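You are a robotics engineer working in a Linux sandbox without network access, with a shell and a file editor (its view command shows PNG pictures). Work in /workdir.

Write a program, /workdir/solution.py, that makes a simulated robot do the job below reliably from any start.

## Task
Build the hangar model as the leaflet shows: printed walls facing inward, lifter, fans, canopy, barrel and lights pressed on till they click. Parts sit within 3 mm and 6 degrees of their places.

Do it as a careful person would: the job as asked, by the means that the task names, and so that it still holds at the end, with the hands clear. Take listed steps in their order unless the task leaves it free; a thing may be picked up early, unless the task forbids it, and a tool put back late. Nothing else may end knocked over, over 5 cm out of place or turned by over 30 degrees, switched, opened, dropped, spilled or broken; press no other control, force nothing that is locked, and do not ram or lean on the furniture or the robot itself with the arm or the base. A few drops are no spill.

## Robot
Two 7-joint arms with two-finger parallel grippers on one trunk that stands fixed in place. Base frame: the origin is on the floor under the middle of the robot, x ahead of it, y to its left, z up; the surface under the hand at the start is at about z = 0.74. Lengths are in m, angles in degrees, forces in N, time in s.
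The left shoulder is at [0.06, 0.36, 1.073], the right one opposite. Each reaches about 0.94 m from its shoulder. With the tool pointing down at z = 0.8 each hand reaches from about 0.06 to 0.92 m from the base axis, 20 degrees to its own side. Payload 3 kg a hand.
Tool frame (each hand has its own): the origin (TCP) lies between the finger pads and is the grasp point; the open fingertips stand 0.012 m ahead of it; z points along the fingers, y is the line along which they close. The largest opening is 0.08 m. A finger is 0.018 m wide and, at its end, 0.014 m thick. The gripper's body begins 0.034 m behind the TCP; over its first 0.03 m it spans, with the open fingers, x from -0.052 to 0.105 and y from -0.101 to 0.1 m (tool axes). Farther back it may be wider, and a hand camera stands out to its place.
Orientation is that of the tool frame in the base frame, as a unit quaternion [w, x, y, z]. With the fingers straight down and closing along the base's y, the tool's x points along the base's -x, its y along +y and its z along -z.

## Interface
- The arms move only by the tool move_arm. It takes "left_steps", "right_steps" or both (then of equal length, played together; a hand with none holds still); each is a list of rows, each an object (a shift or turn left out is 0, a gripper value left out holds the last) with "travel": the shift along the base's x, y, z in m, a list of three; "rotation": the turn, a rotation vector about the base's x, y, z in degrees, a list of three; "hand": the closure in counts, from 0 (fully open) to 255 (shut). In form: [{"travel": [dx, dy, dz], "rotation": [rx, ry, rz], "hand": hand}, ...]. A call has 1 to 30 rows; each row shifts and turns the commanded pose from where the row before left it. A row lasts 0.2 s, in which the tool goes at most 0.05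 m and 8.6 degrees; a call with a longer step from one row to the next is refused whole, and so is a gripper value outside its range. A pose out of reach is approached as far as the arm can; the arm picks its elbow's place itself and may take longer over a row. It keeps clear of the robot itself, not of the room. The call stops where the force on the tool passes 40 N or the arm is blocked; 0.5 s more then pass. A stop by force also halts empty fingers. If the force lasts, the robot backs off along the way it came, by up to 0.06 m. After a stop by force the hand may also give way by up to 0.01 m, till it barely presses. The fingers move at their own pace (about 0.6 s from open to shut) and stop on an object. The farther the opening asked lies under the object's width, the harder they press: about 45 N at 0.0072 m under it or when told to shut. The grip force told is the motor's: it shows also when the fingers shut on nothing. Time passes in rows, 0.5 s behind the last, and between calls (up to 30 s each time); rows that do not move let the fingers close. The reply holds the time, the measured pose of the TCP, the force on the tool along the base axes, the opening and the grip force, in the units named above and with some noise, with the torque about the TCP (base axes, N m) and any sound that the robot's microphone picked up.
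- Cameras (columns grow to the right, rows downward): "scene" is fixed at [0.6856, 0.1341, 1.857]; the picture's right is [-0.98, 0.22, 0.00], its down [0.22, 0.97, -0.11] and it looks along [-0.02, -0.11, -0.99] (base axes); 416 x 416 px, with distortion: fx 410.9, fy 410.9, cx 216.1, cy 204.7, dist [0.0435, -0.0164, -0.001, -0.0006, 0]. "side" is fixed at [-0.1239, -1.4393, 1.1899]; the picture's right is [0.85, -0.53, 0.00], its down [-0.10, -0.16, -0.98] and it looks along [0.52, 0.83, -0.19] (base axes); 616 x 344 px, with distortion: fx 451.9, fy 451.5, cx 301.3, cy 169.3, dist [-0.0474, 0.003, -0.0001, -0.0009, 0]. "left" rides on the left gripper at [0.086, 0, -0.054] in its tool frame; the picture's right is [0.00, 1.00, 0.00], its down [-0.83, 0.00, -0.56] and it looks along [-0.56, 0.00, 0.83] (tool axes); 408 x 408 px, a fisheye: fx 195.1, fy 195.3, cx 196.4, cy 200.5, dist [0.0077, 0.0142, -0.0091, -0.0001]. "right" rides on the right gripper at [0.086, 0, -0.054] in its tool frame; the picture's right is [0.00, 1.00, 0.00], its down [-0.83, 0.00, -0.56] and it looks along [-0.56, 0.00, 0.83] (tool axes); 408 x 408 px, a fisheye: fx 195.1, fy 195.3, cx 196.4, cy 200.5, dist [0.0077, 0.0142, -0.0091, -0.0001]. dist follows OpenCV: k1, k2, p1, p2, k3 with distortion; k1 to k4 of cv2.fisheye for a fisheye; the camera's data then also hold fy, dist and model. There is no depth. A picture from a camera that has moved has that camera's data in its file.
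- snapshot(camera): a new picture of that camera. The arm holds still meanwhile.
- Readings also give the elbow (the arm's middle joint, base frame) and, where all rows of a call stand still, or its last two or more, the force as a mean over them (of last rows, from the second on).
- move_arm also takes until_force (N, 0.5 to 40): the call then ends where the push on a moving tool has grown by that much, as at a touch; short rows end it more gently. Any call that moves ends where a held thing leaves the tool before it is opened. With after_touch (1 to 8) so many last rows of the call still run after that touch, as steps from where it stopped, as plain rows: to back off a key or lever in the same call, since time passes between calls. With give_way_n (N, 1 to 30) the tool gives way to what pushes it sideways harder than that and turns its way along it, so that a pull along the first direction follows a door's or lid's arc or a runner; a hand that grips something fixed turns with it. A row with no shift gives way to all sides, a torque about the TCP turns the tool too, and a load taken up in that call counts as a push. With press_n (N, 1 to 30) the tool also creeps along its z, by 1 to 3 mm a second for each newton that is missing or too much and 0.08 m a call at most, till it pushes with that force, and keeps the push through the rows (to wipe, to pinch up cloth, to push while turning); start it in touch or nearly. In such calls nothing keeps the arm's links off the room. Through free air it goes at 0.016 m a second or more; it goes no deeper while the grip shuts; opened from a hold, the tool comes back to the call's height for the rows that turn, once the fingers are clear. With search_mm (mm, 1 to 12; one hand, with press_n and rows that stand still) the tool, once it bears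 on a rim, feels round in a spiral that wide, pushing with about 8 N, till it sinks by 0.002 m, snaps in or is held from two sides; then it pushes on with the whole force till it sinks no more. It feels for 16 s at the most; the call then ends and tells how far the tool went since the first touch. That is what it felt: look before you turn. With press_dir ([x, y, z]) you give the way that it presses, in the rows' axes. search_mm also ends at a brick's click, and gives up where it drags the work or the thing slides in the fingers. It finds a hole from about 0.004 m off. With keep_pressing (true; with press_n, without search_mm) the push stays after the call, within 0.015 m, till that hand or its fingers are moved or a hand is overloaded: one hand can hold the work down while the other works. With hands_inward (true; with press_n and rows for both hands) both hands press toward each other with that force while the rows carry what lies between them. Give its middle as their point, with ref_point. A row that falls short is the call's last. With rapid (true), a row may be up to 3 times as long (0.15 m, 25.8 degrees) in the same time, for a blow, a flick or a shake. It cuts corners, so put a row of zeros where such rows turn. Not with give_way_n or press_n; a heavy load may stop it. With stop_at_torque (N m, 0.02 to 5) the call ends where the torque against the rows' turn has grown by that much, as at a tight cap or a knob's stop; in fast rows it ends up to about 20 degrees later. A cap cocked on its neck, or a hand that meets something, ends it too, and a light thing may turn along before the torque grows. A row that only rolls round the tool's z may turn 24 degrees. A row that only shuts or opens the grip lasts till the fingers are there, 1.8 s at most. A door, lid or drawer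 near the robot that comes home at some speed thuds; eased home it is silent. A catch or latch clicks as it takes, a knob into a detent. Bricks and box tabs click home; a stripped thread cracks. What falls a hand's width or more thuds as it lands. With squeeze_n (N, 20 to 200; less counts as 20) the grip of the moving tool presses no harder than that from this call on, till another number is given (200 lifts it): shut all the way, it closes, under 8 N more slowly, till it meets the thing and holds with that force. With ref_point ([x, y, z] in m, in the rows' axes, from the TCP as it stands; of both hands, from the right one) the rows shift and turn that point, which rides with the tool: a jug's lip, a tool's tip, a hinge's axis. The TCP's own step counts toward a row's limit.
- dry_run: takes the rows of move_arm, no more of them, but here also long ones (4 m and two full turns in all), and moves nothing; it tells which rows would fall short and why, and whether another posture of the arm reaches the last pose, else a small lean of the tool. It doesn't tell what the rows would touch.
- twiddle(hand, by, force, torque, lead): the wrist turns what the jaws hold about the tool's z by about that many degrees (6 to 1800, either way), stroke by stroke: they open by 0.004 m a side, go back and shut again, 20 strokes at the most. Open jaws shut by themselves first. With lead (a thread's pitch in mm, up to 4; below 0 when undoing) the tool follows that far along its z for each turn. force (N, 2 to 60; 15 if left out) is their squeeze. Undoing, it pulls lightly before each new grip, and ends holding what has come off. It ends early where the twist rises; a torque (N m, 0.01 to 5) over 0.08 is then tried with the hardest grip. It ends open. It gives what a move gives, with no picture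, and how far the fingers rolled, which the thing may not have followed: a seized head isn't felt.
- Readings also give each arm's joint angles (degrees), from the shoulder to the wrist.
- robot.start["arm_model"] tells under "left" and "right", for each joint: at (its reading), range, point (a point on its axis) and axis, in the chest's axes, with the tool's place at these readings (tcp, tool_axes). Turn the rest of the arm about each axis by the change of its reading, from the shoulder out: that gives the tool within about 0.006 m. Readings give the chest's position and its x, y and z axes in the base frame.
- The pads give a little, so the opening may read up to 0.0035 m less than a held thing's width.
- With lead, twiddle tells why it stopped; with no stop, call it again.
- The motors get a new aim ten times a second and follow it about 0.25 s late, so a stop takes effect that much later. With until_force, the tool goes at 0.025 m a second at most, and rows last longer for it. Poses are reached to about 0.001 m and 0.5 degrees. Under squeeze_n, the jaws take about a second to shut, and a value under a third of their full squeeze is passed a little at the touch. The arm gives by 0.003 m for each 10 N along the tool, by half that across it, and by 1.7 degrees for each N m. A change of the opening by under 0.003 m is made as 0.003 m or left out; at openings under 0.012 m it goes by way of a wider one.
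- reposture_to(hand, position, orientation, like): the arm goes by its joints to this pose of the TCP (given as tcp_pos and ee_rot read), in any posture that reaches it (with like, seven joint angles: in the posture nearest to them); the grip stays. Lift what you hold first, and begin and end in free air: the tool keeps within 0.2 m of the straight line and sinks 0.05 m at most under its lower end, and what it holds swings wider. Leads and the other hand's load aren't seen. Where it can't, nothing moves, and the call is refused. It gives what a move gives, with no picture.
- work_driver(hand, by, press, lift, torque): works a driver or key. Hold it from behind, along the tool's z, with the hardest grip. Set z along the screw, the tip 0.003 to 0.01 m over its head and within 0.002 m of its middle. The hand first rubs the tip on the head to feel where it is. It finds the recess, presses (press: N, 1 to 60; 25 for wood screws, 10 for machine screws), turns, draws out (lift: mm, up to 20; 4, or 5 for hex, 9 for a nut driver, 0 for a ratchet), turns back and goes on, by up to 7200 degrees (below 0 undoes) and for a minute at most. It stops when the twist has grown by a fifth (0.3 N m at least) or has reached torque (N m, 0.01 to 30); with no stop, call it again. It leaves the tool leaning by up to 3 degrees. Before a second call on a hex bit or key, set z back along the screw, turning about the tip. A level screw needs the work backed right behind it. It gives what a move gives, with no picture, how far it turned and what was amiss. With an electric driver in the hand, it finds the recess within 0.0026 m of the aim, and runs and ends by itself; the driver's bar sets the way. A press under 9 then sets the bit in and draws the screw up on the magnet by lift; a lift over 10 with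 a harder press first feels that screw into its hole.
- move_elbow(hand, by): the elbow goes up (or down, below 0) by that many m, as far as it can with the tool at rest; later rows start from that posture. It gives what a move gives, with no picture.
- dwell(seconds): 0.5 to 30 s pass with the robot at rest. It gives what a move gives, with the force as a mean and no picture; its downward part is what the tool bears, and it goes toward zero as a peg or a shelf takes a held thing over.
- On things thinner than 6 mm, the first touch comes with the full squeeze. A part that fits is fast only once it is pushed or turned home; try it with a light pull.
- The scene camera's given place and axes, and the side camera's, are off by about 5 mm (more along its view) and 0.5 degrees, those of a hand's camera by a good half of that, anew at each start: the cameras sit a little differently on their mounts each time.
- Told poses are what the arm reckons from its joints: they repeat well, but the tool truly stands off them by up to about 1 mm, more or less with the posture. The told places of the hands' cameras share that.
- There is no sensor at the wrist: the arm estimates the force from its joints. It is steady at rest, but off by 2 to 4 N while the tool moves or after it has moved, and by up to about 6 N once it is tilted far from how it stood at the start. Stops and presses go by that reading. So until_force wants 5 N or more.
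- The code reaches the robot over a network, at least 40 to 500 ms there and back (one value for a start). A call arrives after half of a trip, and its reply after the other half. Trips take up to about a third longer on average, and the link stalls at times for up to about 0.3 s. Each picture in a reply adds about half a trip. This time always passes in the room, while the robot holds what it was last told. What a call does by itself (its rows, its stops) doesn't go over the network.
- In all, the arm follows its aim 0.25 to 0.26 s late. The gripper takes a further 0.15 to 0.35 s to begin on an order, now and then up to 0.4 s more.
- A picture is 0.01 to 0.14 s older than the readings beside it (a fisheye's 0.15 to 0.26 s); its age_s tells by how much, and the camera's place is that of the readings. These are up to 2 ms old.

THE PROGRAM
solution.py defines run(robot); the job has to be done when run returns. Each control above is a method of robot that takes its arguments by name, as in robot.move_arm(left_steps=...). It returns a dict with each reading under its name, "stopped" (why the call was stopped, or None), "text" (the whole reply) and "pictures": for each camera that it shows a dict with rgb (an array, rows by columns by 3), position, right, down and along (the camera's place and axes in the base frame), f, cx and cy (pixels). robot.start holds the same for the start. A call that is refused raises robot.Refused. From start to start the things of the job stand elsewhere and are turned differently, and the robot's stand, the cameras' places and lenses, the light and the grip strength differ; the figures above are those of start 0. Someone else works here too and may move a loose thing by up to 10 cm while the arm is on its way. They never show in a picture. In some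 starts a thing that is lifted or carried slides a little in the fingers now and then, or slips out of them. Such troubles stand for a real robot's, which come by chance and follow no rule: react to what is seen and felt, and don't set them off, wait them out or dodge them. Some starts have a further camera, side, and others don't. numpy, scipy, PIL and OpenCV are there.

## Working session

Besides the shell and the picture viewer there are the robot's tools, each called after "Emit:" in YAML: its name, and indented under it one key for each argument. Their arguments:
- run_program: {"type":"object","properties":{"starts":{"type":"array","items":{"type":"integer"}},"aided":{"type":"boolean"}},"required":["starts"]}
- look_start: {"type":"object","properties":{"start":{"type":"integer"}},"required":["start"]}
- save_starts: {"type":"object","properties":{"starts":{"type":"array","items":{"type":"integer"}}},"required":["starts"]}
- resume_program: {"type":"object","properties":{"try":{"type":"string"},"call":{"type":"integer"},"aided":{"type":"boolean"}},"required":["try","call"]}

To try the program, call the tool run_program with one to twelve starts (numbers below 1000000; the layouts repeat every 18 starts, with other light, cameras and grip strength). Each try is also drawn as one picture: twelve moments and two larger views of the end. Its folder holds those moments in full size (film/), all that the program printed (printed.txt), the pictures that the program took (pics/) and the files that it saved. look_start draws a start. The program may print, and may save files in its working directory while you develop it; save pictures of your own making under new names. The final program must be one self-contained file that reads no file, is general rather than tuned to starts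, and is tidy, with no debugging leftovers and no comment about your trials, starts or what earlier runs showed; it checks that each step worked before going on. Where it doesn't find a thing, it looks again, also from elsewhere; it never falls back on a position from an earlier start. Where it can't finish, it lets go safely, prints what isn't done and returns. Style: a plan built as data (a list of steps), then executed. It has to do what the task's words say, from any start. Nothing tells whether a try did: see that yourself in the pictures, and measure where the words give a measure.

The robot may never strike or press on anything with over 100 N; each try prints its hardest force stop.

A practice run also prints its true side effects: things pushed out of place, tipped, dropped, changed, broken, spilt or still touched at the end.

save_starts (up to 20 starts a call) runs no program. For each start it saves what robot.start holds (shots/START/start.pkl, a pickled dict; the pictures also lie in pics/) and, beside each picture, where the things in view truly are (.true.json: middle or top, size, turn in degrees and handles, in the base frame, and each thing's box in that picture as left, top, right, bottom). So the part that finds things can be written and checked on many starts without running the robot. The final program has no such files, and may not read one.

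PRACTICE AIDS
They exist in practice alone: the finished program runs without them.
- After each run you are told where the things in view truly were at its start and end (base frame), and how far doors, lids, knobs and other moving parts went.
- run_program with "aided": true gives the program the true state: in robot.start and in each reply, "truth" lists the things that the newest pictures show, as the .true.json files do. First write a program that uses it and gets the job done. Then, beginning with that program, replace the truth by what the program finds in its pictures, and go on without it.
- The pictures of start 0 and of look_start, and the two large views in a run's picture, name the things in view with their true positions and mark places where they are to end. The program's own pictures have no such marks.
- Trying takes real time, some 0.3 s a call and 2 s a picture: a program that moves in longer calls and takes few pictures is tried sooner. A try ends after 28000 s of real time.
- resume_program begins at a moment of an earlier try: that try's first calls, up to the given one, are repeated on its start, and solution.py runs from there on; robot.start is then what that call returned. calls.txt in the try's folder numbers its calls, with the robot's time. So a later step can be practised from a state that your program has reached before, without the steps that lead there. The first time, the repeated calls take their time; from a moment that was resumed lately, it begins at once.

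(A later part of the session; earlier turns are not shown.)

```bash
cd /workdir && sed -n 1,270p src/p8_build.py
```

```text
# ---------------------------------------------------------------- the plan

@dataclass
class Step:
    """A part's place on the base (mm), and how far above it the part meets its pin, post or groove.

    A part that has to click has presses: the points along its top where a fingertip may push it home."""
    kind: Kind
    at: tuple = (0, 0, 0)
    lead: float = 0
    yaw: float = 0
    presses: tuple = ()
    action: str = "carry"

    @property
    def place(self):
        return pose(np.array(self.at) * MM) @ turn(Z, self.yaw)


PLAN = [
    Step(BARREL, (-50, 20, 0), 8, presses=(0,)),
    Step(HULL, (27.5, -24, 0), 8, presses=(-24, 4)),
    Step(FAN, (10, 17, 5), 8, presses=(0,)),
    Step(FAN, (10, -65, 5), 8, presses=(0,)),
    Step(CANOPY, (31.5, -24, 20), 8, presses=(-3, 6)),
    Step(BASE, action="draw_nearer"),
    Step(PILLAR, (-95, -35, 0), 89),
    Step(PILLAR, (-95, 60, 0), 89),
    Step(PILLAR, (0, 60, 0), 89),
    Step(PILLAR, (95, 60, 0), 89),
    Step(WINDOW_WALL, (-47.5, 60, 0), 70),
    Step(PIPE_WALL, (-95, 12.5, 0), 70, yaw=90),
    Step(DOOR_WALL, (47.5, 60, 0), 70),
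    Step(RAIL, (0, 12.5, 70), 19),
    Step(LIGHT, (95, 60, 80), 9, presses=(0,)),
    Step(LIGHT, (-95, -35, 80), 9, presses=(0,)),
]

# Tool poses over the base: ahead, height, yaw and pitch. Camera places over the table: ahead and outward.
CALIBRATION_POSES = [(0, 0.9, -20, 0), (0, 0.93, -25, 30), (-0.06, 0.9, -110, 0), (-0.11, 0.9, -25, -20),
                     (-0.07, 0.9, 60, 0)]
SWEEPS = [[(-0.13, 0.17), (0.06, 0.19), (0.06, 0.39), (-0.13, 0.39)],
          [(-0.22, 0.05), (-0.22, 0.29), (-0.03, 0.46), (0.1, 0.3), (-0.03, 0.27), (-0.05, 0.1)]]


# ---------------------------------------------------------------- doing it

class Builder:
    def __init__(self, robot):
        self.arms = [Arm(robot, hand) for hand in HANDS]
        self.bench, self.searches, self.doubts, self.flaws = None, 0, [], []

    # ---- getting about

    def outline(self, arm):
        points = [BODY_POINTS, finger_points(arm.opening)]
        return np.vstack(points + ([apply(arm.grasp, arm.load.kind.shape.skin)] if arm.load else []))

    def lifts(self, arm, poses):
        """How far each tool pose has to rise to keep well clear of everything."""
        relief, outline = self.bench.relief(arm.load), self.outline(arm)
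        bodies = (np.vstack([apply(T, outline), arm.joint_points(T)]) for T in poses)
        return np.array([max(0, 0.014 - relief.clearance(body, 15)) for body in bodies])

    def rest(self, but=None):
        for arm in self.arms:
            if arm is not but and gap(arm.aim, arm.home)[0] > 0.02:
                self.go(arm, arm.home)
                arm.straighten()

    def routes(self, arm, goal):
        """Ways that rise, cross at a clear height and sink toward the goal: straight, or nearer the arm's home."""
        inward = [shifted(T, (arm.home - T)[:3, 3] * (0.6, 0.6, 0)) for T in (arm.aim, goal)]
        upright = [tool_pose(T[:3, 3], arm.posture(T)[2]) for T in inward]
        for route in ([arm.aim, *middle, goal] for middle in ([], upright, inward)):
            path = [arm.aim] + [T for A, B in zip(route, route[1:]) for T in arm.between(A, B, 0.012, 5)]
            heights = np.array(path)[:, 2, 3] + self.lifts(arm, path)
            if heights.max() < 1.1:
                yield [raised(T, heights.max()) for T in route] + [raised(goal, heights[-1])]

    def go(self, arm, goal):
        """Goes clear of everything to the goal; the last stretch down it feels its way."""
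        if goal is not arm.home:
            self.rest(but=arm)
        route = next(filter(arm.can_follow, self.routes(arm, goal)), None)
        if not route and goal is arm.home:
            route = next(self.routes(arm, goal), None)
        if not route:
            raise Trouble(f"the {arm.hand} arm has no clear way")
        arm.move(*route)
        drop = (route[-1] - goal)[2, 3]
        if drop > MM and arm.feel(-Z * drop, 12, 5 * MM):
            raise Trouble("something is in the way")

    def look_from(self, arm, eye):
        """Takes a picture from as near that place as reach and room allow."""
        eye = np.minimum(eye, (np.inf, arm.chain.fence - 0.025, np.inf))
        back = unit((arm.shoulder - eye) * (1, 1, 0))
        poses = [tool_pose(eye + back * retreat, heading(-back), pitch)
                 for retreat in np.arange(0, 0.4, 0.02) for pitch in (0, 15)]
        poses = [T for T in (T @ pose(-arm.mount[:3, 3]) for T in poses) if arm.posture(T)[0] < WRIST_REACH - 0.01]
        lift, T = min(zip(self.lifts(arm, poses), poses), key=lambda option: option[0] > 0.12)
        self.go(arm, shifted(T, Z * lift))
        return arm.look()

    def nearest_arm(self, point):
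        return min(self.arms, key=lambda arm: np.linalg.norm(point - arm.shoulder))

    # ---- looking

    def spot_base(self, arm):
        for x, y in ((0.68, 0.05), (0.76, 0.12), (0.58, -0.05), (0.7, 0.3)):
            arm.move(tool_pose((x, y * arm.side, 0.97), -20 * arm.side))
            base = find_base(arm.look())
            if base is not None:
                return base
        raise Trouble("the base isn't to be seen")

    def calibrate(self, arm):
        base, views = self.bench.base.pose, []
        for ahead, z, yaw, pitch in CALIBRATION_POSES:
            arm.move(tool_pose((base[0, 3] + ahead, base[1, 3] + 0.02 * arm.side, z), yaw * arm.side, pitch))
            views.append(arm.look())
        found = calibrate(views, base)
        if not found:
            raise Trouble("the views of the base don't agree")
        arm.mount, self.bench.base.pose = arm.mount @ found[0], found[1]
        plate = apply(found[1], BASE.shape.skin[BASE.shape.paint == "grey"])
        arm.grey = np.median(np.vstack([view.colours(plate) for view in views]), 0)
        for view in views:
            view.pose, view.grey = view.tool @ arm.mount, arm.grey
        return views

    def sweep(self, arm, places):
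        return [self.look_from(arm, self.bench.middle + (x, y * arm.side, 0.22)) for x, y in places]

    def survey(self):
        left, right = self.arms
        right.move(right.home)
        self.bench, views = Bench(self.spot_base(left)), []
        for arm in self.arms:
            arm.chain.fence = self.bench.middle[1] + TABLE_HALF_WIDTH - LINK_RADIUS
            views += self.calibrate(arm)[::2] + self.sweep(arm, SWEEPS[0])
            self.rest()
        self.bench.find_missing(views)
        if self.bench.missing():
            self.search()

    def search(self):
        """Looks over the table from other places than the last time."""
        self.searches += 1
        places, views = SWEEPS[self.searches % len(SWEEPS)], []
        for arm in self.arms:
            arm.grip(FULL_OPENING)
            views += self.sweep(arm, places)
        self.bench.find_missing(views)

    def look_at_base(self):
        arm = self.nearest_arm(self.bench.base.pose[:3, 3])
        for offset in ((-0.08, 0, 0.22), (-0.02, -0.08, 0.22), (-0.12, 0.08, 0.22)):
            view = self.look_from(arm, self.bench.base.pose[:3, 3] + offset)
            base = find_base(view)
            if base is not None:
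                return self.bench.move_base(base)
        raise Trouble("the base isn't to be seen")

    def views_of(self, thing):
        """Pictures from two sides and from above; one of them shows an end of a lying part."""
        arm = self.nearest_arm(thing.centre)
        arm.grip(FULL_OPENING)
        back, first = heading(arm.shoulder - thing.centre), 55
        if abs(thing.pose[2, 2]) < 0.7:
            first = wrapped(2 * (heading(thing.pose[:3, 2]) - back)) / 2
        above = thing.centre + Z * (0.1 + 0.6 * thing.kind.shape.radius)
        sides = [turn(Z, back + angle)[:3, 0] * 0.085 for angle in (first, first - np.copysign(110, first))]
        return [self.look_from(arm, above + side) for side in sides + [0]]

    def study(self, part):
        """Looks closely at a loose part, following it if it has moved. One that isn't there counts as missing."""
        for _ in range(3):
            views, was = self.views_of(part), part.centre
            if not self.bench.follow(part, views):
                break
            if np.linalg.norm(part.centre - was) < 0.02:
                return self.bench.review(views, part)
        self.bench.forget(part)
        raise Trouble(f"the {part.kind.name} isn't where it was")

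    # ---- choosing

    def planner(self, part, goal, *without):
        relief = self.bench.relief(part, *without)
        return Planner(self.arms, relief, self.bench.floor, part.kind, goal, self.doubts)

    def plan(self, part, goal, method):
        """What that method of the planner proposes, checked for reach; None if there is nothing."""
        for _ in range(8):
            transfer = method(self.planner(part, goal), part.pose)
            if transfer.cost == np.inf:
                break
            arm, tools = transfer.pick.arm, [transfer.pick.tool, transfer.place.tool]
            self.rest(but=arm)
            failed = [T for T in tools if not arm.can_reach(arm.home, T)]
            self.doubts += [(arm, T, np.inf if failed else RETRY_COST) for T in failed or tools]
            if not failed:
                return transfer
        return None

    def put_aside(self, part, goal):
        self.study(part)
        transfer = self.plan(part, goal, Planner.aside)
        if transfer:
            self.pick(part, transfer.pick)
            self.set_down(transfer.place)
        return bool(transfer)

    def make_room(self, part, goal):
        """Puts aside a loose part that is in the hand's way, or else drags the part into the open."""
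        others = [p for p in self.bench.parts if p is not part and not p.built and p.kind not in WALLS]
        for other in sorted(others, key=lambda p: np.linalg.norm(p.centre - part.centre)):
            distance = np.linalg.norm(other.centre - [part.centre, goal[:3, 3]], axis=1).min() - other.kind.shape.radius
            if distance < 0.12 and self.planner(part, goal, other).next_transfer(part.pose).cost < np.inf:
                if self.put_aside(other, goal):
                    return
        stroke = self.plan(part, goal, Planner.drag)
        if not stroke:
            raise Trouble(f"there is no way to take the {part.kind.name}")
        self.drag(part, stroke)

    # ---- taking and setting down

    def drag(self, part, stroke):
        arm = stroke.pick.arm
        arm.grip(0)
        self.go(arm, shifted(stroke.pick.tool, Z * 0.02))
        if arm.feel(-Z * 0.028, 6, 2 * MM):
            arm.move(shifted(arm.aim, -Z * 1.5 * MM))
            arm.feel((stroke.place.part - stroke.pick.part)[:3, 3], 15, 4 * MM)
            part.pose = shifted(part.pose, (arm.tool - stroke.pick.tool)[:3, 3] * (1, 1, 0))
        self.let_go(arm, 0)

    def resting_pose(self, part, T, views):
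        """Measures the part under the hand, unless something hides it. Two views also tell its height."""
        shape, bench = part.kind.shape, self.bench
        views = [view.behind(bench.covers(part)) for view in views if bench.in_sight(part, view)]
        if not views:
            return T
        seen, share = fit_edges(views, shape, T, resting(shape, T, 3 if len(views) > 1 else 1))
        if share < PART_SHARE or gap(seen, T)[0] > 4 * MM or not bench.shows(part, seen, views[-1:]):
            raise Trouble(f"the {part.kind.name} isn't where it was")
        return seen @ turn(Z, np.degrees(twist_between(seen, T)[5]) * (part.kind.fold == ROUND))

    def take(self, part, stance):
        """Shuts the fingers on the part. Gives its pose in the tool's axes."""
        arm, grasp = stance.arm, stance.hold.grasp
        hover = shifted(stance.tool, Z * 0.04)
        arm.grip(stance.opening)
        self.go(arm, shifted(hover, Z * self.lifts(arm, [hover])))
        above = arm.look()
        T = self.resting_pose(part, stance.part, [above])
        tool = T @ inverse(grasp)
        miss = (tool - arm.tool)[:3, 3]
        arm.ease(shifted(arm.aim, miss * (1, 1, 0)), shifted(arm.aim, miss + Z * 3 * MM))
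        arm.move(shifted(tool, (arm.aim - arm.tool)[:3, 3]), travel=2 * MM)
        part.pose = self.resting_pose(part, T, [above, arm.look()])
        slip = twist_between(arm.tool, part.pose @ inverse(grasp)) * BETWEEN_PADS
        arm.grip(0)
        if not -4.5 * MM < arm.opening - stance.hold.width < 1.5 * MM or arm.opening < 1 * MM:
```

```bash
cd /workdir && sed -n 271,520p src/p8_build.py; cat src/z_debug.py
```

```text
            arm.grip(stance.opening)
            raise Trouble(f"the fingers missed the {part.kind.name}")
        return nudged(np.eye(4), slip) @ grasp

    def pick(self, part, stance):
        arm = stance.arm
        arm.grasp, arm.load, arm.source = self.take(part, stance), part, stance
        arm.move(shifted(arm.aim, Z * 0.025), travel=8 * MM)

    def let_go(self, arm, opening):
        if arm.load:
            arm.load.pose, arm.load = arm.tool @ arm.grasp, None
        arm.grip(opening)
        arm.move(shifted(arm.aim, Z * 0.048), travel=0.012)

    def set_down(self, stance):
        arm = stance.arm
        lead = SLOT_DEPTH * (arm.load.kind in WALLS)
        self.go(arm, shifted(stance.part @ inverse(arm.grasp), Z * (lead + 0.02)))
        self.sight_load(arm, arm.look())
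        tool = stance.part @ inverse(arm.grasp)
        if lead:
            self.slide_in(arm, stance.part, lead)
        else:
            arm.feel(Z * ((tool - arm.tool)[2, 3] - 1 * MM), 6)
        self.let_go(arm, stance.opening)

    # ---- fitting

    def sight_load(self, arm, view, doubtful=True):
        """Measures how the part sits in the fingers, where it may have slid or swung. Tells whether it shows.

        A wall shows only its edge, so it is taken to have stayed put unless that is in doubt."""
        shape, view = arm.load.kind.shape, view.behind(self.bench.covers(arm.load))

        def fitted(slide, swing, slack):
            tool = shifted(view.tool, -Z * slide * MM) @ turn(Y, swing)
            spread = np.array([0.3 * MM * slack, 0.2 * MM, 0.5 * MM * slack, 0.002, 0.02 * slack, 0.002])
            T, share = fit_edges([view], shape, tool @ arm.grasp,
                                 lambda S: twist_between(tool, S @ inverse(arm.grasp)) / spread)
            return T, (share + crosswise_share(view, shape, T)) / 2

        T, share = fitted(0, 0, 0.3)
        if doubtful or arm.load.kind not in WALLS:
            moved = max((fitted(slide, swing, 0.8) for slide in range(-6, 13, 3) for swing in (-16, -8, 0, 8, 16)),
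                        key=lambda fit: fit[1])
            if moved[1] > share + 0.12:
                T, share = moved
        if share > HELD_SHARE:
            arm.grasp = inverse(view.tool) @ T
        return share > HELD_SHARE

    def sight_base(self, view, *but):
        bench = self.bench
        views = [view.behind([part.cover for part in bench.parts if part not in but])]
        base, share = fit_edges(views, BASE.shape, bench.base.pose, level_at(PLATE_Z, 1 * MM, 0.002), (6, 4, 3, 2, 1.5))
        if share > BASE_SHARE:
            bench.move_base(base)
        return share > BASE_SHARE

    def sight(self, arm, doubtful):
        """Measures the base and the part in the hand in one picture."""
        view = arm.look()
        if not self.sight_load(arm, view, doubtful):
            raise Trouble(f"the {arm.load.kind.name} has shifted in the fingers")
        if not self.sight_base(view.behind([(arm.load.kind.shape, view.tool @ arm.grasp)]), arm.load):
            raise Trouble("the base isn't where it was")

    def slide_in(self, arm, seat, lead, tight=False):
        """Lowers the part onto its pin or into its groove, pressing it if it is tight. Tells whether it is in."""
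        def short():
            return (arm.tool @ arm.grasp - seat)[2, 3]

        arm.clicks = 0
        arm.settle(shifted(seat @ inverse(arm.grasp), Z * (lead + 2 * MM)), arm.grasp[:3, 3])
        arm.feel(-Z * (short() + 8 * MM), travel=max(1 * MM, short() / 24))
        if not tight:
            if 2.5 * MM < short() < lead - 8 * MM:
                arm.press(8)
            return short() < min(0.4 * lead, 8 * MM)
        for force in PRESS_FORCES:
            if not arm.clicks and 0 < short() < lead - 0.5 * MM:
                arm.press(force)
        if not arm.clicks:
            self.sight_load(arm, arm.look())
        return bool(arm.clicks) or short() < lead - 1.5 * MM

    def fit(self, step, stance):
        arm, part, lead, base = stance.arm, stance.arm.load, step.lead * MM, self.bench.base
        place = inverse(base.pose) @ stance.part

        def over(height):
            return shifted(base.pose @ place @ inverse(arm.grasp), Z * (lead + height))

        self.go(arm, over(0.022))
        for k, (x, y, yaw) in enumerate(POKES):
            self.sight(arm, k > 0)
            arm.ease(over(0.018), over(8 * MM))
            self.sight(arm, k > 0)
            seat = base.pose @ place @ pose((x * MM, y * MM, 0)) @ turn(Z, yaw)
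            if self.slide_in(arm, seat, lead, bool(step.presses)):
                break
            arm.move(raised(arm.aim, over(0.018)[2, 3]), travel=5 * MM)
        else:
            raise Trouble(f"the {part.kind.name} doesn't go home")
        self.let_go(arm, stance.opening)
        part.pose, part.built = base.pose @ place, True
        view = arm.look()
        self.sight_base(view)
        if arm.clicks or any(self.press_home(part, x) for x in 2 * step.presses):
            return
        part.built = False
        if not (self.bench.shows(part, part.pose, [view]) or self.bench.shows(part, part.pose, self.views_of(part))):
            raise Trouble(f"the {part.kind.name} doesn't sit in its place")
        part.built = True
        if step.presses:
            self.flaws.append(f"the {part.kind.name} hasn't clicked")

    def press_home(self, part, x):
        """Presses with shut fingertips on the part's top, so far (mm) from its middle. Tells whether it clicked."""
        top = part.kind.shape.solids[0 if part.kind is HULL else -1].corners[:, 2].max()
        stance = self.planner(part, part.pose).push(apply(part.pose, (x * MM, 0, top)))
        arm = stance.arm
        if not arm:
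            return False
        arm.clicks = 0
        arm.grip(0)
        self.go(arm, shifted(stance.tool, Z * 0.025))
        arm.ease(shifted(arm.aim, (stance.tool - arm.tool)[:3, 3] + Z * 0.018))
        if arm.feel(-Z * 0.027):
            arm.press(FINGERTIP_FORCE)
        arm.move(shifted(arm.aim, Z * 0.04), travel=0.01)
        self.sight_base(arm.look())
        return bool(arm.clicks)

    # ---- the steps

    def carry(self, step):
        """Brings a part one stage on toward the step's place. Tells whether it now sits there."""
        if not self.bench.loose(step.kind):
            self.search()
        goal = self.bench.base.pose @ step.place
        part = min(self.bench.loose(step.kind), default=None, key=lambda p: self.planner(p, goal).direct(p.pose).cost)
        if not part:
            raise Trouble(f"no {step.kind.name} is to be seen")
        self.study(part)
        transfer = self.plan(part, goal, Planner.next_transfer)
        if not transfer:
            self.make_room(part, goal)
        elif transfer.final:
            self.pick(part, transfer.pick)
            self.fit(step, transfer.place)
        else:
            self.pick(part, transfer.pick)
            self.set_down(transfer.place)
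        return part.built

    def draw_nearer(self, _):
        """Slides the base a little toward the robot by a post if a wall's place is out of reach otherwise."""
        bench, base = self.bench, self.bench.base
        trips = [np.array([tool_pose(T[:3, 3] + Z * 0.06) for T in (wall.pose, base.pose @ step.place)])
                 for step in PLAN if step.kind in WALLS for wall in bench.loose(step.kind)]
        stretches = np.array([[arm.posture(trip)[0].max() for arm in self.arms] for trip in trips] + [[0, 0]])
        worst = stretches[stretches.min(1).argmax()]
        way = unit((self.arms[worst.argmin()].shoulder - bench.middle) * (1, 1, 0))
        shift = (bench.middle + way * BASE_SHIFT - base.pose[:3, 3]) * (1, 1, 0)
        if worst.min() < WRIST_REACH + 0.02 or np.linalg.norm(shift) < 8 * MM:
            return True
        goal = shifted(base.pose, shift)
        taken = Relief(bench.middle, [Thing(BASE, goal)])
        for part in bench.parts:
            if not part.built and taken.clearance(apply(part.pose, part.kind.shape.skin), 15) < -3 * MM:
                return not self.put_aside(part, goal)
        transfer = self.plan(base, goal, Planner.direct)
        if transfer:
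            arm = transfer.pick.arm
            grasp = self.take(base, transfer.pick)
            arm.feel(shift, 20, 3 * MM)
            bench.move_base(arm.tool @ grasp)
            self.let_go(arm, transfer.place.opening)
            self.look_at_base()
        return not transfer

    def free_hands(self):
        """Puts back what a hand still holds, notes where a lost part fell, and takes the hands home."""
        for arm in self.arms:
            if arm.load and arm.opening < 0.4 * arm.source.hold.width:
                arm.load.pose = self.bench.floor.lowered(arm.load.kind.shape.corners, arm.tool @ arm.grasp)
                arm.load = None
            lift = self.lifts(arm, [arm.aim])[0]
            if lift:
                arm.move(shifted(arm.aim, Z * min(lift + 0.01, 0.15)), travel=8 * MM)
            if arm.load:
                self.set_down(arm.source)
        self.rest()

    def give_up(self):
        """Lowers what a hand still holds onto whatever is under it and lets go."""
        for arm in self.arms:
            with contextlib.suppress(Trouble):
                if arm.load:
                    arm.feel(Z * (TABLE_Z - arm.aim[2, 3]), 6, 4 * MM)
                    self.let_go(arm, arm.source.opening)

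    def do(self, step):
        """Tells whether the step got done. After trouble it starts again from what is then to be seen."""
        self.doubts, trouble = [], None
        for _ in range(CARRIES):
            try:
                self.free_hands()
                if trouble:
                    self.look_at_base()
                    trouble = None
                if getattr(self, step.action)(step):
                    return True
            except Trouble as caught:
                trouble = caught
        self.flaws.append(str(trouble or f"the {step.kind.name} didn't get to its place"))
        return False


# Offsets (mm, mm, degrees) from the measured place at which a part is tried in turn.
POKES = [(0, 0, 0), (0, 0, 0), (1.3, 0, 0), (-1.3, 0, 0), (0, 1.1, 0), (0, -1.1, 0), (0, 0, 0.6), (0, 0, -0.6)]
BETWEEN_PADS = np.array([1, 0, 1, 0, 1, 0])
PRESS_FORCES, FINGERTIP_FORCE = (14, 21, 28), 30
SLOT_DEPTH = 14 * MM
BASE_SHIFT = 0.04
CARRIES, RETRY_COST = 10, 0.5


def run(robot):
    builder, left = Builder(robot), PLAN
    try:
        builder.survey()
        left = list(itertools.dropwhile(builder.do, PLAN))
        builder.free_hands()
    except Trouble as trouble:
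        builder.flaws.append(str(trouble))
        builder.give_up()
    undone = [f"the {step.kind.name} isn't fitted" for step in left if step.kind is not BASE] + builder.flaws
    print("Not done: " + "; ".join(undone) if undone else "The hangar is built.")


# ================= development only
import pickle, time, traceback, sys, io
np.set_printoptions(precision=2, suppress=True, linewidth=200)
RESUME = None
LOG, VIEWS, DBG = [], [], dict(calls=0, truth=None, clock=0, depth=0)
KINDS = {k.name: k for k in [MAT, BASE, LEAFLET, HOLDER, *WALLS, *KIT]}
SHAPES = {**{k.name: k.shape for k in KINDS.values()}, "post": POST_SHAPE, "palm": PALM, "f1": FINGERS[1], "f2": FINGERS[-1]}
def log(*a): LOG.append("#%d %s" % (DBG["calls"], "  " * DBG["depth"]) + " ".join(str(x) for x in a))
def P(T): return "(%.1f %.1f %.1f y%.1f t%.1f)" % (*T[:3, 3] / MM, heading(T[:3, 0]), np.degrees(np.arccos(np.clip(abs(T[2, 2]), -1, 1))))
def TW(A, B): t = twist_between(A, B); return "[%.2f %.2f %.2f | %.2f %.2f %.2f]" % (*t[:3] / MM, *np.degrees(t[3:]))
def S(x):
    if isinstance(x, np.ndarray): return P(x) if x.shape == (4, 4) else str(x / MM)
    if isinstance(x, Arm): return x.hand
    if isinstance(x, Thing): return x.kind.name + P(x.pose)
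    if isinstance(x, Step): return x.kind.name + str(x.at)
    if isinstance(x, Kind): return x.name
    if isinstance(x, Stance): return "%s%s c%.1f op%.0f" % (x.arm.hand, P(x.tool), x.cost, x.opening / MM) if x.arm else "none"
    if isinstance(x, Transfer): return "T%.1f %s > %s %s" % (x.cost, S(x.pick), S(x.place), x.final) if x.pick else "NONE"
    if isinstance(x, View): return "v%d" % x.n
    if isinstance(x, (list, tuple)): return "[" + " ".join(S(y) for y in x[:6]) + "]"
    if callable(x): return x.__name__
    if isinstance(x, float): return "%.4g" % x
    return str(x)
class Pk(pickle.Pickler):
    def persistent_id(self, o):
        if isinstance(o, Kind): return ("kind", o.name)
        if isinstance(o, Shape): return ("shape", next(n for n, s in SHAPES.items() if s is o))
        if isinstance(o, Spy): return ("robot", 0)
        if isinstance(o, type) and o.__name__ in globals() and o.__module__ == __name__: return ("class", o.__name__)
def dump(o, path):
    with open(path, "wb") as f: Pk(f).dump(o)
def load(path, robot=None):
    class Un(pickle.Unpickler):
        def persistent_load(self, p): return {"kind": KINDS, "shape": SHAPES, "robot": {0: robot}, "class": globals()}[p[0]][p[1]]
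    return Un(open(path, "rb")).load()
def _vstate(v):
    d = {k: x for k, x in v.__dict__.items() if k not in ("rgb", "likenesses")}; return d
def _vset(v, d):
    v.__dict__.update(d); v.likenesses = {}
    v.rgb = cv2.GaussianBlur(np.float32(cv2.imdecode(d["png"], 1)), (0, 0), 0.7)
View.__getstate__, View.__setstate__ = _vstate, _vset
def _vcopy(v): w = View.__new__(View); w.__dict__.update(v.__dict__); return w
View.__copy__ = _vcopy
class Spy:
    def __init__(self, robot): self._r = robot; self.start = robot.start; self.Refused = robot.Refused
    def __getattr__(self, name):
        def call(**kw):
            r = getattr(self._r, name)(**kw); DBG["calls"] += 1
            if name == "snapshot": DBG["truth"] = r.get("truth"); DBG["pic"] = r["pictures"][kw["camera"]]
            elif name == "dry_run":
                if "fall short" in r["text"]: log("dry", r["text"][:200])
            else:
                h = kw.get("hand") or ("left" if "left_steps" in kw else "right"); rows = kw.get(h + "_steps", []); DBG["clock"] = r["clock"]
                d = np.sum([x.get("travel", [0, 0, 0]) for x in rows], 0) / MM
                log(".", h[0], name[:4], len(rows), d, *[f"{k}={v}" for k, v in kw.items() if "steps" not in k], *["hand=%d" % x["hand"] for x in rows[:1] if "hand" in x], "->", np.array(r[h + "_tcp_pos"]) / MM,
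                    "F", r[h + "_ft_force"], "op%.1f" % (r[h + "_opening"] / MM), "ELBOW%s" % r[h + "_elbow"] if abs(r[h + "_elbow"][1]) > 0.42 or r[h + "_elbow"][2] < 1.03 else "", r.get("heard") or "", (r["stopped"] or "")[:110])
            return r
        return call
def trace(cls, name):
    f = getattr(cls, name, None)
    if f is None: return
    def g(self, *a, **k):
        log(name, *map(S, a)); DBG["depth"] += 1; t0 = time.process_time()
        try: r = f(self, *a, **k)
        except Trouble as e:
            if not getattr(e, "told", 0):
                e.told = 1; log("TROUBLE", e); print("#%d trouble: %s" % (DBG["calls"], e)); dump(DBG["builder"], "trouble%d.pkl" % DBG["calls"])
            raise
        finally: DBG["depth"] -= 1
        if r is not None: log("=", S(r), "%.1fs" % (time.process_time() - t0))
        return r
    setattr(cls, name, g)
_look = Arm.look
def look(self, *a):
    v = _look(self, *a); v.n, v.call, v.truth, v.hand = len(VIEWS), DBG["calls"], DBG["truth"], self.hand
    v.png = cv2.imencode(".png", np.uint8(DBG["pic"]["rgb"]))[1]; v.tag = sys._getframe(1).f_code.co_name
    b = DBG["builder"].bench; v.things = [(t.kind, t.pose.copy(), t.built) for t in b.things(self.load)] if b else []
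    v.held = (self.load.kind, self.grasp.copy()) if self.load else None
    VIEWS.append(_vstate(v)); log("look v%d" % v.n); return v
Arm.look = look
_fit = fit_edges
def fit_edges(views, shape, T, *a, **k):
    R, share = _fit(views, shape, T, *a, **k); who = sys._getframe(1).f_code.co_name
    if DBG.get("builder") and who not in ("judged", "fitted", "<listcomp>", "<genexpr>", "calibrate", "find_base"):
        log("fit", who, next((n for n, s in SHAPES.items() if s is shape), "?"), P(R), TW(T, R), "%.2f" % share)
    return R, share
for _n in "draw_nearer put_aside survey search study plan pick set_down fit let_go calibrate free_hands slide_in make_room drag look_at_base".split(): trace(Builder, _n)
for _n in "follow find_missing shows".split(): trace(Bench, _n)
_sl = Builder.sight_load
def sight_load(self, arm, view, *a):
    g = arm.grasp; r = _sl(self, arm, view, *a); log("load v%d" % view.n, TW(inverse(g), inverse(arm.grasp)), r); return r
Builder.sight_load = sight_load
_init = Builder.__init__
def init(self, robot):
    DBG["builder"] = self
    if RESUME:
        self.__dict__.update(load("/workdir/" + RESUME, robot).__dict__); self.survey = lambda: None
        DBG["calls"] = int(RESUME.split("_")[-1][:-4])
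        del PLAN[:int(RESUME.split("state")[1].split("_")[0])]
    else: _init(self, robot)
Builder.__init__ = init
_do, ALL = Builder.do, list(PLAN)
def do(self, step):
    self.__dict__.pop("survey", None)
    k = next(i for i, s in enumerate(ALL) if s is step); dump(self, "state%d_%d.pkl" % (k, DBG["calls"]))
    if k == 0: log("PARTS", *["\n      " + S(t) for t in self.bench.things()])
    log("STEP", k, S(step), "clock %.0f" % DBG["clock"]); return _do(self, step)
Builder.do = do
_run = run
def run(robot):
    t0 = time.time()
    try: _run(Spy(robot))
    except Exception: log(traceback.format_exc()); print(traceback.format_exc()[-250:])
    finally:
        open("log.txt", "w").write("\n".join(LOG)); dump(VIEWS, "views.pkl")
        if DBG.get("builder"): dump(DBG["builder"], "end.pkl")
        print("calls", DBG["calls"], "views", len(VIEWS), "clock", DBG["clock"], "real %.0f cpu %.0f" % (time.time() - t0, time.process_time()))
```

```bash
cd /workdir && cat t19.py && cat t17.py | head -40 && cat rv.py && ls runs/015_start28
```

```text
from t17 import *
KINDS={k.name:k for k in [MAT,BASE,LEAFLET,HOLDER,*WALLS,*KIT]}
def bench(s):
    L=[Thing(KINDS[n],T) for n,T in pickle.load(open(f'v/bench{s}.pkl','rb'))]
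    b=Bench(L[1].pose); b.mat,b.leaflet,b.holder=L[0],L[2],L[3]; b.parts=L[4:]; return b
if __name__=='__main__':
 arms=[Arm(FakeRobot(),h) for h in HANDS]
 for s in map(int,sys.argv[1:]):
    b=bench(s); out=[str(s)]; t0=time.time()
    for step in PLAN:
        if step.kind is BASE and s in (3,13): b.move_base(shifted(b.base.pose,.04*unit((arms[0].shoulder-b.middle)*(1,1,0))))
        goal=b.base.pose@step.place; line=step.kind.name[:4]+':'
        for _ in range(4):
            ps=[p for p in b.parts if p.kind is step.kind and not p.built]
            if not ps: break
            t,p=min([(Planner(arms,b.relief(p),b.floor,p.kind,goal,[]).next_transfer(p.pose),p) for p in ps],key=lambda o:o[0].cost)
            line+=show(t)+' '
            if t.cost==np.inf and "DRAG" not in line:
                t=Planner(arms,b.relief(p),b.floor,p.kind,goal,[]).drag(p.pose); line+="DRAG "+show(t)+" "
            if t.cost==np.inf or t.final: p.pose=goal; p.built=True; break
            T=t.place.part; up=max((Z,X,-X,Y,-Y,-Z),key=lambda u:T[2,:3]@u)
            p.pose=b.floor.lowered(p.kind.shape.corners,swung(T,swing_onto(T[:3,:3]@up,Z),apply(T,p.kind.shape.centre)))
        out+=[line] if s in (3,13) or len(line)>30 or "NONE" in line else []
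    print('%.0fs'%(time.time()-t0),*out,flush=True)
from t13 import *
class FakeRobot:
    start=pickle.load(open('shots/0/start.pkl','rb'))
    def snapshot(self,camera): return self.start
def show(t):
    if t.cost==np.inf: return 'NONE'
    a=t.pick.arm; f=lambda s:'%.0f/%.0f'%tuple(a.posture(s.tool)[1:3])
    return '%s %.1f[%s>%s]'%(a.hand[0],t.cost,f(t.pick),f(t.place))
if __name__=='__main__':
 arms=[Arm(FakeRobot(),h) for h in HANDS]
 for s in map(int,sys.argv[1:]):
    vs,base,mat,cov=setup(s); tr=truths(s); b=Bench(base.pose); t0=time.time()
    b.find_missing([v for v in vs if v.tag=='survey']+[v for v in vs if v.tag=='cal'][::2])
    out=[f'{s} {time.time()-t0:.0f}s miss {[k.name for k in b.missing()]} mat {((b.mat.pose-base.pose)[:2,3]/MM).round(1)} leaf {((b.leaflet.pose-base.pose)[:2,3]/MM).round()}']
    for p in b.parts:
        d,ti,ya,t=err(p.kind,p.pose,tr)
        if d>3 or abs(ti)>8 or abs(ya)>8: out.append('!!%s %.0fmm t%.0f(%d) y%.0f'%(p.kind.name,d,ti,t['tilt'],ya))
    pickle.dump([(t.kind.name,t.pose) for t in b.things()],open(f'v/bench{s}.pkl','wb'))
    print(*out,flush=True)
# helper: load a run's views
exec(open('/workdir/dev.py').read())
import pickle,glob
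KINDS = {k.name: k for k in [MAT, BASE, LEAFLET, HOLDER, *WALLS, *KIT]}
SHAPES = {**{k.name: k.shape for k in KINDS.values()}, "post": POST_SHAPE, "palm": PALM, "f1": FINGERS[1], "f2": FINGERS[-1]}
def load(path):
    class Un(pickle.Unpickler):
        def persistent_load(self, p): return {"kind": KINDS, "shape": SHAPES, "robot": {0: None}, "class": globals()}[p[0]][p[1]]
    return Un(open(path, "rb")).load()
def _vset(v, d):
    v.__dict__.update(d); v.likenesses = {}
    v.rgb = cv2.GaussianBlur(np.float32(cv2.imdecode(d["png"], 1)), (0, 0), 0.7)
View.__setstate__=_vset
def _vcopy(v): w = View.__new__(View); w.__dict__.update(v.__dict__); return w
View.__copy__ = _vcopy
def rundir(r): return sorted(glob.glob('/workdir/runs/'+r))[0]
class Views:
    def __init__(s,r): s.raw=load(rundir(r)+'/views.pkl')
    def __len__(s): return len(s.raw)
    def __getitem__(s,k):
        v=View.__new__(View); _vset(v,s.raw[k]); return v
def P(T): return "(%.1f %.1f %.1f y%.1f t%.1f)" % (*T[:3, 3] / MM, heading(T[:3, 0]), np.degrees(np.arccos(np.clip((T[2, 2]), -1, 1))))
def TW(A, B): t = twist_between(A, B); return "[%.2f %.2f %.2f | %.2f %.2f %.2f]" % (*t[:3] / MM, *np.degrees(t[3:]))
def crop(view,point,half=0.03,size=300,g=0.7,label=None):
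    c=view.project(np.array(point)); s=size/2/(half/np.linalg.norm(view.pose[:3,3]-point)*view.focal[0])
    M=np.array([[-s,0,size/2+s*c[0]],[0,-s,size/2+s*c[1]]])
    im=gam(np.clip(cv2.warpAffine(view.rgb,M,(size,size),flags=cv2.INTER_CUBIC),0,255)[:,:,::-1],g).copy()
    if label: cv2.putText(im,label,(3,14),0,0.45,(0,255,255),1)
    return im
def whole(view,size=408,g=0.7,label=None):
    im=cv2.resize(gam(np.clip(view.rgb,0,255)[::-1,::-1,::-1],g).copy(),(size,size))
    if label: cv2.putText(im,label,(3,14),0,0.45,(0,255,255),1)
    return im
def save(ims,cols,name='v/a.png'):
    h=max(i.shape[0] for i in ims); w=max(i.shape[1] for i in ims); rows=-(-len(ims)//cols)
    out=np.zeros((rows*h,cols*w,3),np.uint8)
    for k,i in enumerate(ims): out[k//cols*h:k//cols*h+i.shape[0],k%cols*w:k%cols*w+i.shape[1]]=i
    cv2.imwrite('/workdir/'+name,out)
calls.txt
end.pkl
film
film.png
log.txt
pics
printed.txt
solution.py
state0_70.pkl
state10_461.pkl
state11_490.pkl
state12_519.pkl
state13_641.pkl
state14_670.pkl
state15_698.pkl
state1_144.pkl
state2_175.pkl
state3_206.pkl
state4_241.pkl
state5_319.pkl
state6_319.pkl
state7_373.pkl
state8_400.pkl
state9_432.pkl
trouble337.pkl
trouble596.pkl
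trouble707.pkl
trouble726.pkl
trouble737.pkl
trouble755.pkl
trouble767.pkl
trouble779.pkl
trouble791.pkl
trouble803.pkl
views.pkl
```

```bash
cd /workdir && cat src/p2_models.py
```

```text
# ---------------------------------------------------------------- the kit (mm; a part's origin is under its middle)

DARKER, LIGHTER, YELLOWER, GREYER = (-1, -1, -1), (1, 1, 1), (1, 0.6, -1), (-0.5, 0.3, 1)
POSTS = [(-95, 60), (0, 60), (95, 60), (-95, -35)]
SLOTS = (-52, 0, 52)
RING_CENTRE, RING_RADIUS = (20, -24), 53.8


def on_top(xs, ys, z, tint, paint):
    return Mark([(x, y, z) for x, y in rectangle(xs, ys)], tint, paint=paint)


def on_front(outline, tint, paint):
    return Mark([(x, -1.5, z) for x, z in outline], tint, (0, -1, 0), paint)


def socket(radius, at=(0, 0)):
    return Mark(circle(radius, 0, at, 12)[::-1], DARKER, (0, 0, -1), "dark")


POST_SHAPE = Shape([solid for x, y in POSTS for solid in (
    box((x - 3.25, x + 3.25), (y - 3.25, y + 3.25), (0, 69)), cylinder(2.25, (69, 89), at=(x, y), n=12))], (), 9, 9)


def base_shape():
    solids = [box((-120, 120), (-85, 85), (-16, 0), "dark", "grey")] + POST_SHAPE.solids
    marks = [Mark(circle(RING_RADIUS, 0, RING_CENTRE, 96), YELLOWER, stroke=True),
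             Mark([(82.6, -38, 0), (105.8, -24, 0), (82.6, -10, 0)], LIGHTER, paint="white")]
    marks += [Mark([(x, -83, 0), (x, 83, 0)], DARKER, stroke=True, closed=False) for x in range(-100, 101, 20)]
    marks += [Mark([(-118, y, 0), (118, y, 0)], DARKER, stroke=True, closed=False) for y in 21.25 * np.arange(-3, 4)]
    return Shape(solids, marks, spacing=2.5, grain=8)


def hull_shape():
    solids = [box((-35.5, 20.5), (-15.9, 15.9), (0, 19.7), "white"),
              slab([(20.5, 0.5), (35.5, 4.2), (35.5, 8.4), (20.5, 19.4)], 14.5, "orange")]
    solids += [prism([(-31.5, 15.9 * s), (4.9, 15.9 * s), (-6.2, 52 * s), (-28.4, 52 * s)], 0.5, 4.5, "white")
               for s in (1, -1)]
    solids += [cylinder(1.9, (z, z + 6), "white", at=(x, y), n=8)
               for x, y, z in ((-17.5, 41, 4.5), (-17.5, -41, 4.5), (-2, 0, 19.7), (10, 0, 19.7))]
    marks = [on_top((x, x + 3), (-11.1, 11.1), 19.7, (0, -0.6, -1), "orange") for x in (-33.5, -27.5, -21.5)]
    return Shape(solids, marks, grain=3)


def pillar_shape():
    solids = [box(sorted((2 * sx, 10.9 * sx)), sorted((2 * sy, 10.9 * sy)), (0, 70), "slate")
              for sx in (1, -1) for sy in (1, -1)] + [box((-6.6, 6.6), (-6.6, 6.6), (0, 70), "slate")]
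    bore = rectangle((-3.65, 3.65), (-3.65, 3.65))
    return Shape(solids, [Mark([(x, y, 70) for x, y in bore], DARKER),
                          Mark([(x, y, 0) for x, y in bore[::-1]], DARKER, (0, 0, -1))], grain=3)


def rail_shape():
    solids = [box((-106, 106), (36.5, 58.5), (0, 10), "yellow"), box((-106, -84), (-58.5, 36.5), (0, 10), "yellow")]
    return Shape(solids, [Mark(circle(3, 10, (x, y - 12.5), 12), DARKER) for x, y in POSTS], spacing=2, grain=5)


def wall_shape(ground, prints):
    marks = [on_front(rectangle((-40.4, 40.4), (0.1, 62)), None, ground),
             on_front(rectangle((-40.4, 40.4), (62, 67.9)), None, "dark"),
             Mark([(-40, -1.5, 62), (40, -1.5, 62)], DARKER, (0, -1, 0), closed=False)]
    return Shape([box((-40.5, 40.5), (-1.5, 1.5), (0, 68), "pale")], marks + prints, spacing=1.5, grain=3)


def pipe(x, z, tint, paint):
    return on_front([(x, z), (32.5, z), (32.5, z + 5), (x + 4, z + 5), (x + 4, 62), (x, 62)], tint, paint)


def holder_shape(filled):
    ridges = [box((-40, 40), sorted((y + 2 * s, y + 9 * s)), (6, 20), "wood") for y in SLOTS for s in (1, -1)]
    walls = [box((-40.5, 40.5), (y - 1.5, y + 1.5), (6, 74)) for y in filled]
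    return Shape([box((-40, 40), (-70, 70), (0, 6), "wood")] + ridges + walls, spacing=2, grain=6)


def leaflet_shape():
    profile = [(0, 0), (193, 0), (193, 265), (158, 265), (0, 8)]
    return Shape([Solid(*([(x, y, z) for y, z in profile] for x in (-212, 212)), "white")], spacing=8, grain=20)


def fan_shape():
    marks = [Mark(circle(8.1, 12.4), GREYER, paint="pale"), socket(2.5)]
    return Shape([cylinder(10.5, (0, 12.4), "orange")], marks, grain=2)


def canopy_shape():
    body = slab([(-12.8, 0), (12.8, 0), (12.8, 8), (3.3, 13.5), (-12.8, 13.5)], 10, "blue")
    hollow = Mark([(x, y, 0) for x, y in rectangle((-13, 13), (10, -10))], None, (0, 0, -1), "dark")
    return Shape([body], [hollow], grain=2)


def light_shape():
    return Shape([cylinder(8.1, (0, 13), "iron"), cylinder(7.2, (13, 17.3), "amber"),
                  cylinder(7.2, (17.3, 20), "amber", top_radius=4.1)], grain=2)


@dataclass
class Grip:
    """Where the pads may take a part (mm), along which of its axes they close, and how wide it is there."""
    point: tuple
    width: float
    axis: np.ndarray = field(default_factory=Y.copy)
    cost: float = 0.0


@dataclass(eq=False)
class Kind:
    """A sort of thing. Ups are its axes that can point up at rest; it looks the same fold times round its z."""
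    name: str
    shape: Shape
    grips: tuple = ()
    ups: tuple = (Z,)
    fold: int = 1
    reversible: bool = False

    @cached_property
    def symmetries(self):
        turns = [turn(Z, 360 * k / self.fold) for k in range(self.fold)]
        return np.array(turns + [swung(T, np.pi * X, self.shape.centre) for T in turns if self.reversible])


ROUND = 24
WALL_GRIPS = [Grip((x, 0, 56), 3, cost=abs(x) / 30) for x in (0, -20, 20)]
BASE = Kind("base", base_shape(), [Grip((*POSTS[3], 57), 6.5, axis) for axis in (X, Y)])
MAT = Kind("mat", Shape([box((-400, 400), (-150, 150), (-10, 0), "dark", "green")], spacing=8, grain=20))
LEAFLET = Kind("leaflet", leaflet_shape())
HOLDER = Kind("holder", holder_shape(()), fold=2)
FULL_HOLDER = holder_shape(SLOTS)
BARREL = Kind("barrel", Shape([cylinder(10.9, (0, 30), "red")], grain=2),
              [Grip((0, 0, 18), 21.5), Grip((0, 0, 15), 30, Z, 0.5)], (Z, X, -Z), ROUND)
HULL = Kind("lifter", hull_shape(), [Grip((-9, 0, 12), 32), Grip((9, 0, 12), 32, cost=0.3)])
FAN = Kind("fan", fan_shape(), [Grip((0, 0, 7), 20.5), Grip((0, 0, 6.4), 12.8, Z, 0.5)], (Z, X, -Z), ROUND)
CANOPY = Kind("canopy", canopy_shape(), [Grip((0, 0, 7), 20), Grip((0, 0, 6), 26, X, 0.6)], (Z, X, Y, -X, -Y, -Z))
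PILLAR = Kind("pillar", pillar_shape(),
              [Grip((0, 0, 57), 22), Grip((0, 0, 40), 22, cost=0.3), Grip((0, 0, 35), 70, Z, 0.5)], (Z, X), 4, True)
RAIL = Kind("rail", rail_shape(), [Grip((x, 47.5, 5), 22, cost=abs(x + 30) / 60) for x in (-30, -65, 30, 65)]
            + [Grip((-95, y, 5), 22, X, 1.3 - y / 100) for y in (10, -12, -42)])
LIGHT = Kind("light", light_shape(), [Grip((0, 0, 8), 16.2)], (Z, X), ROUND)
WINDOW_WALL = Kind("window wall", wall_shape("pale", [
    on_front(rectangle((x - 8.5, x + 8.5), (31, 52.7)), DARKER, "slate") for x in (-20, 0, 20)]), WALL_GRIPS)
PIPE_WALL = Kind("pipe wall", wall_shape("leaf", [
    pipe(-24.5, 18, LIGHTER, "pale"), pipe(-15, 29, (1, 0, 0), "wood"), pipe(-5.3, 40, LIGHTER, "pale")]), WALL_GRIPS)
DOOR_WALL = Kind("door wall", wall_shape("orange", [
    on_front(rectangle((-23.5, 23.5), (0.2, 51)), GREYER, "pale")]), WALL_GRIPS)
WALLS = (WINDOW_WALL, PIPE_WALL, DOOR_WALL)


# ---------------------------------------------------------------- the gripper (mm, tool axes)

def tapered(*ends):
    """A body between two rectangles, each given as its xs, ys and z."""
    return Solid(*([(x, y, z) for x, y in rectangle(xs, ys)] for xs, ys, z in ends))


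def finger_shape(side):
    def section(inner, outer, half_width, z):
        return (-half_width, half_width), (inner * side, outer * side), z
    return Shape([tapered(section(0, 14, 9, 12), section(0, 16, 9.5, -6)),
                  tapered(section(5, 16, 9.5, -6), section(12, 27, 10.5, -24)),
                  tapered(section(4, 27, 10.5, -24), section(4, 27, 10.5, -36))], spacing=4, grain=6)


PAD_CENTRE, FINGERTIP = 3.5 * MM, 12 * MM
FINGERS = {side: finger_shape(side) for side in (1, -1)}
PALM = Shape([box((-20, 20), (-101, 101), (-108, -34))], spacing=20, grain=20)
HAND = Shape([tapered(((-19, 19), (-101, 101), -34), ((-32, 32), (-101, 101), -108)),
              box((-52, -22), (-16, 16), (-81, -44)),
              slab([(76, -60), (94, -48), (112, -69), (92, -84)], 14),
              slab([(28, -88), (80, -64), (92, -84), (30, -104)], 10)], spacing=6, grain=8)
WRIST = Shape([box((-60, 60), (-90, 90), (-170, -112)), box((-60, 60), (-60, 60), (-290, -170))], spacing=15, grain=25)
BODY_POINTS = np.float32(np.vstack([HAND.corners, HAND.edge, HAND.skin, WRIST.edge, WRIST.skin]))
SIGHT_LINE = np.outer(np.linspace(0.2, 1, 30), (0.086, 0, -0.054))
JOINT_POINTS = np.vstack([circle(75 * np.cos(a), -75 * np.sin(a), n=12) for a in (0, 0.5, 1, 1.4)]) * MM


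def finger_points(*openings):
    return np.vstack([points + Y * side * opening / 2 for side, shape in FINGERS.items()
                      for points in (shape.corners, shape.edge, shape.skin) for opening in openings])


def gripper_covers(tool, opening):
    return [(PALM, tool)] + [(shape, tool @ pose(Y * side * opening / 2)) for side, shape in FINGERS.items()]
```

```bash
cd /workdir && sed -i 's/    b=bench(s); out=\[str(s)\]; t0=time.time()/    b=bench(s); out=[str(s)]; t0=time.time()\n    for arm in arms: arm.chain.fence=b.middle[1]+TABLE_HALF_WIDTH-LINK_RADIUS/' t19.py && (timeout 550 python3 t19.py 0 2 3 4 6 8 > /tmp/a.txt 2>&1 & timeout 550 python3 t19.py 9 10 11 13 14 15 > /tmp/b.txt 2>&1; wait); cat /tmp/a.txt /tmp/b.txt
```

```text
9s 0 barr:r 7.3[20/53>50/45] l 1.4[0/-60>0/-90] 
35s 2 barr:r 9.0[12/-73>10/180] r 6.5[30/-0>50/45] r 1.1[0/30>0/90]  lift:r 3.8[0/89>0/180] r 2.0[0/0>0/90]  pill:NONE DRAG l 12.1[15/-30>15/-30] l 9.6[20/-166>20/-90] l 6.4[40/-90>50/-135] r 1.3[0/45>0/0] 
30s 3 barr:r 13.9[20/81>50/-45] l 7.6[30/-45>50/45] l 1.7[0/-45>0/-90]  lift:r 2.9[15/36>0/90]  fan:r 2.1[0/9>0/180]  fan:r 1.3[0/-14>0/15]  cano:r 10.2[20/63>50/90] r 2.0[0/-0>0/90]  base: pill:l 1.3[0/-30>0/0]  pill:l 1.6[0/69>0/0]  pill:l 8.2[30/-94>50/-135] r 1.8[0/45>0/0]  pill: wind:l 2.1[0/-90>0/-90]  pipe:l 1.5[0/-90>0/0]  door:l 4.3[0/-90>0/-90]  rail:r 3.8[0/90>0/90]  ligh:r 1.3[0/-7>0/30]  ligh:r 1.4[0/2>0/30] 
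12s 4 fan:r 7.5[20/82>50/0] r 1.0[0/15>0/15]  pill:l 7.5[30/26>50/-135] r 1.3[0/45>0/0] 
12s 6 barr:r 7.0[20/12>50/45] l 1.4[0/-60>0/-90]  rail:r 5.8[12/8>10/225] l 2.2[0/-135>0/-90] 
16s 8 barr:r 7.6[30/4>40/135] l 1.3[0/-60>0/-90]  pill:l 6.9[30/21>50/-135] r 1.4[0/45>0/-0] 
12s 9 barr:r 10.3[25/174>50/45] l 1.4[0/-60>0/-90]  rail:r 5.3[5/40>0/225] l 2.3[0/-135>0/-90] 
5s 10 barr:r 7.7[30/34>50/45] r 1.1[0/30>0/90] 
29s 11 barr:r 6.9[20/-26>50/45] r 1.1[0/30>0/90]  pill:NONE DRAG l 12.4[15/-180>15/-180] l 9.5[10/-188>10/-90] l 6.4[40/-90>50/-135] r 1.3[0/45>0/0] 
23s 13 barr:r 3.9[0/1>0/45] l 2.4[0/-45>0/-90]  lift:r 3.0[0/184>0/90]  fan:r 4.2[10/10>10/180]  fan:NONE DRAG NONE  cano:r 3.1[0/181>0/90]  base: pill:l 1.4[0/32>0/0]  pill:l 2.0[0/-9>0/0]  pill:l 5.4[20/-30>20/0]  pill:r 7.7[40/170>50/90] r 2.4[0/-0>0/0]  wind:l 3.9[0/-90>0/-90]  pipe:l 1.6[0/-90>0/0]  door:l 6.2[20/-90>20/-90]  rail:r 9.5[10/0>10/-0] l 2.8[0/-0>0/0]  ligh:r 2.3[0/-8>0/15]  ligh:r 2.7[0/22>0/45] 
103s 14 barr:r 6.6[30/149>50/0] r 1.1[0/15>0/90]  fan:r 9.6[10/14>10/0] r 6.7[40/-0>30/45] r 1.2[0/-0>0/15]  pill:l 6.8[30/19>50/-135] r 1.3[0/45>0/0]  ligh:l 7.8[20/3>50/-45] r 1.2[0/45>0/45] 
14s 15 barr:r 9.2[25/-79>50/45] r 1.1[0/30>0/90]  lift:r 3.9[0/73>0/180] r 1.9[0/0>0/90]  cano:NONE DRAG r 11.3[15/-0>15/-0] r 5.4[10/177>10/0]  pill:r 7.4[30/12>50/135] r 1.1[0/45>0/0] 
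```

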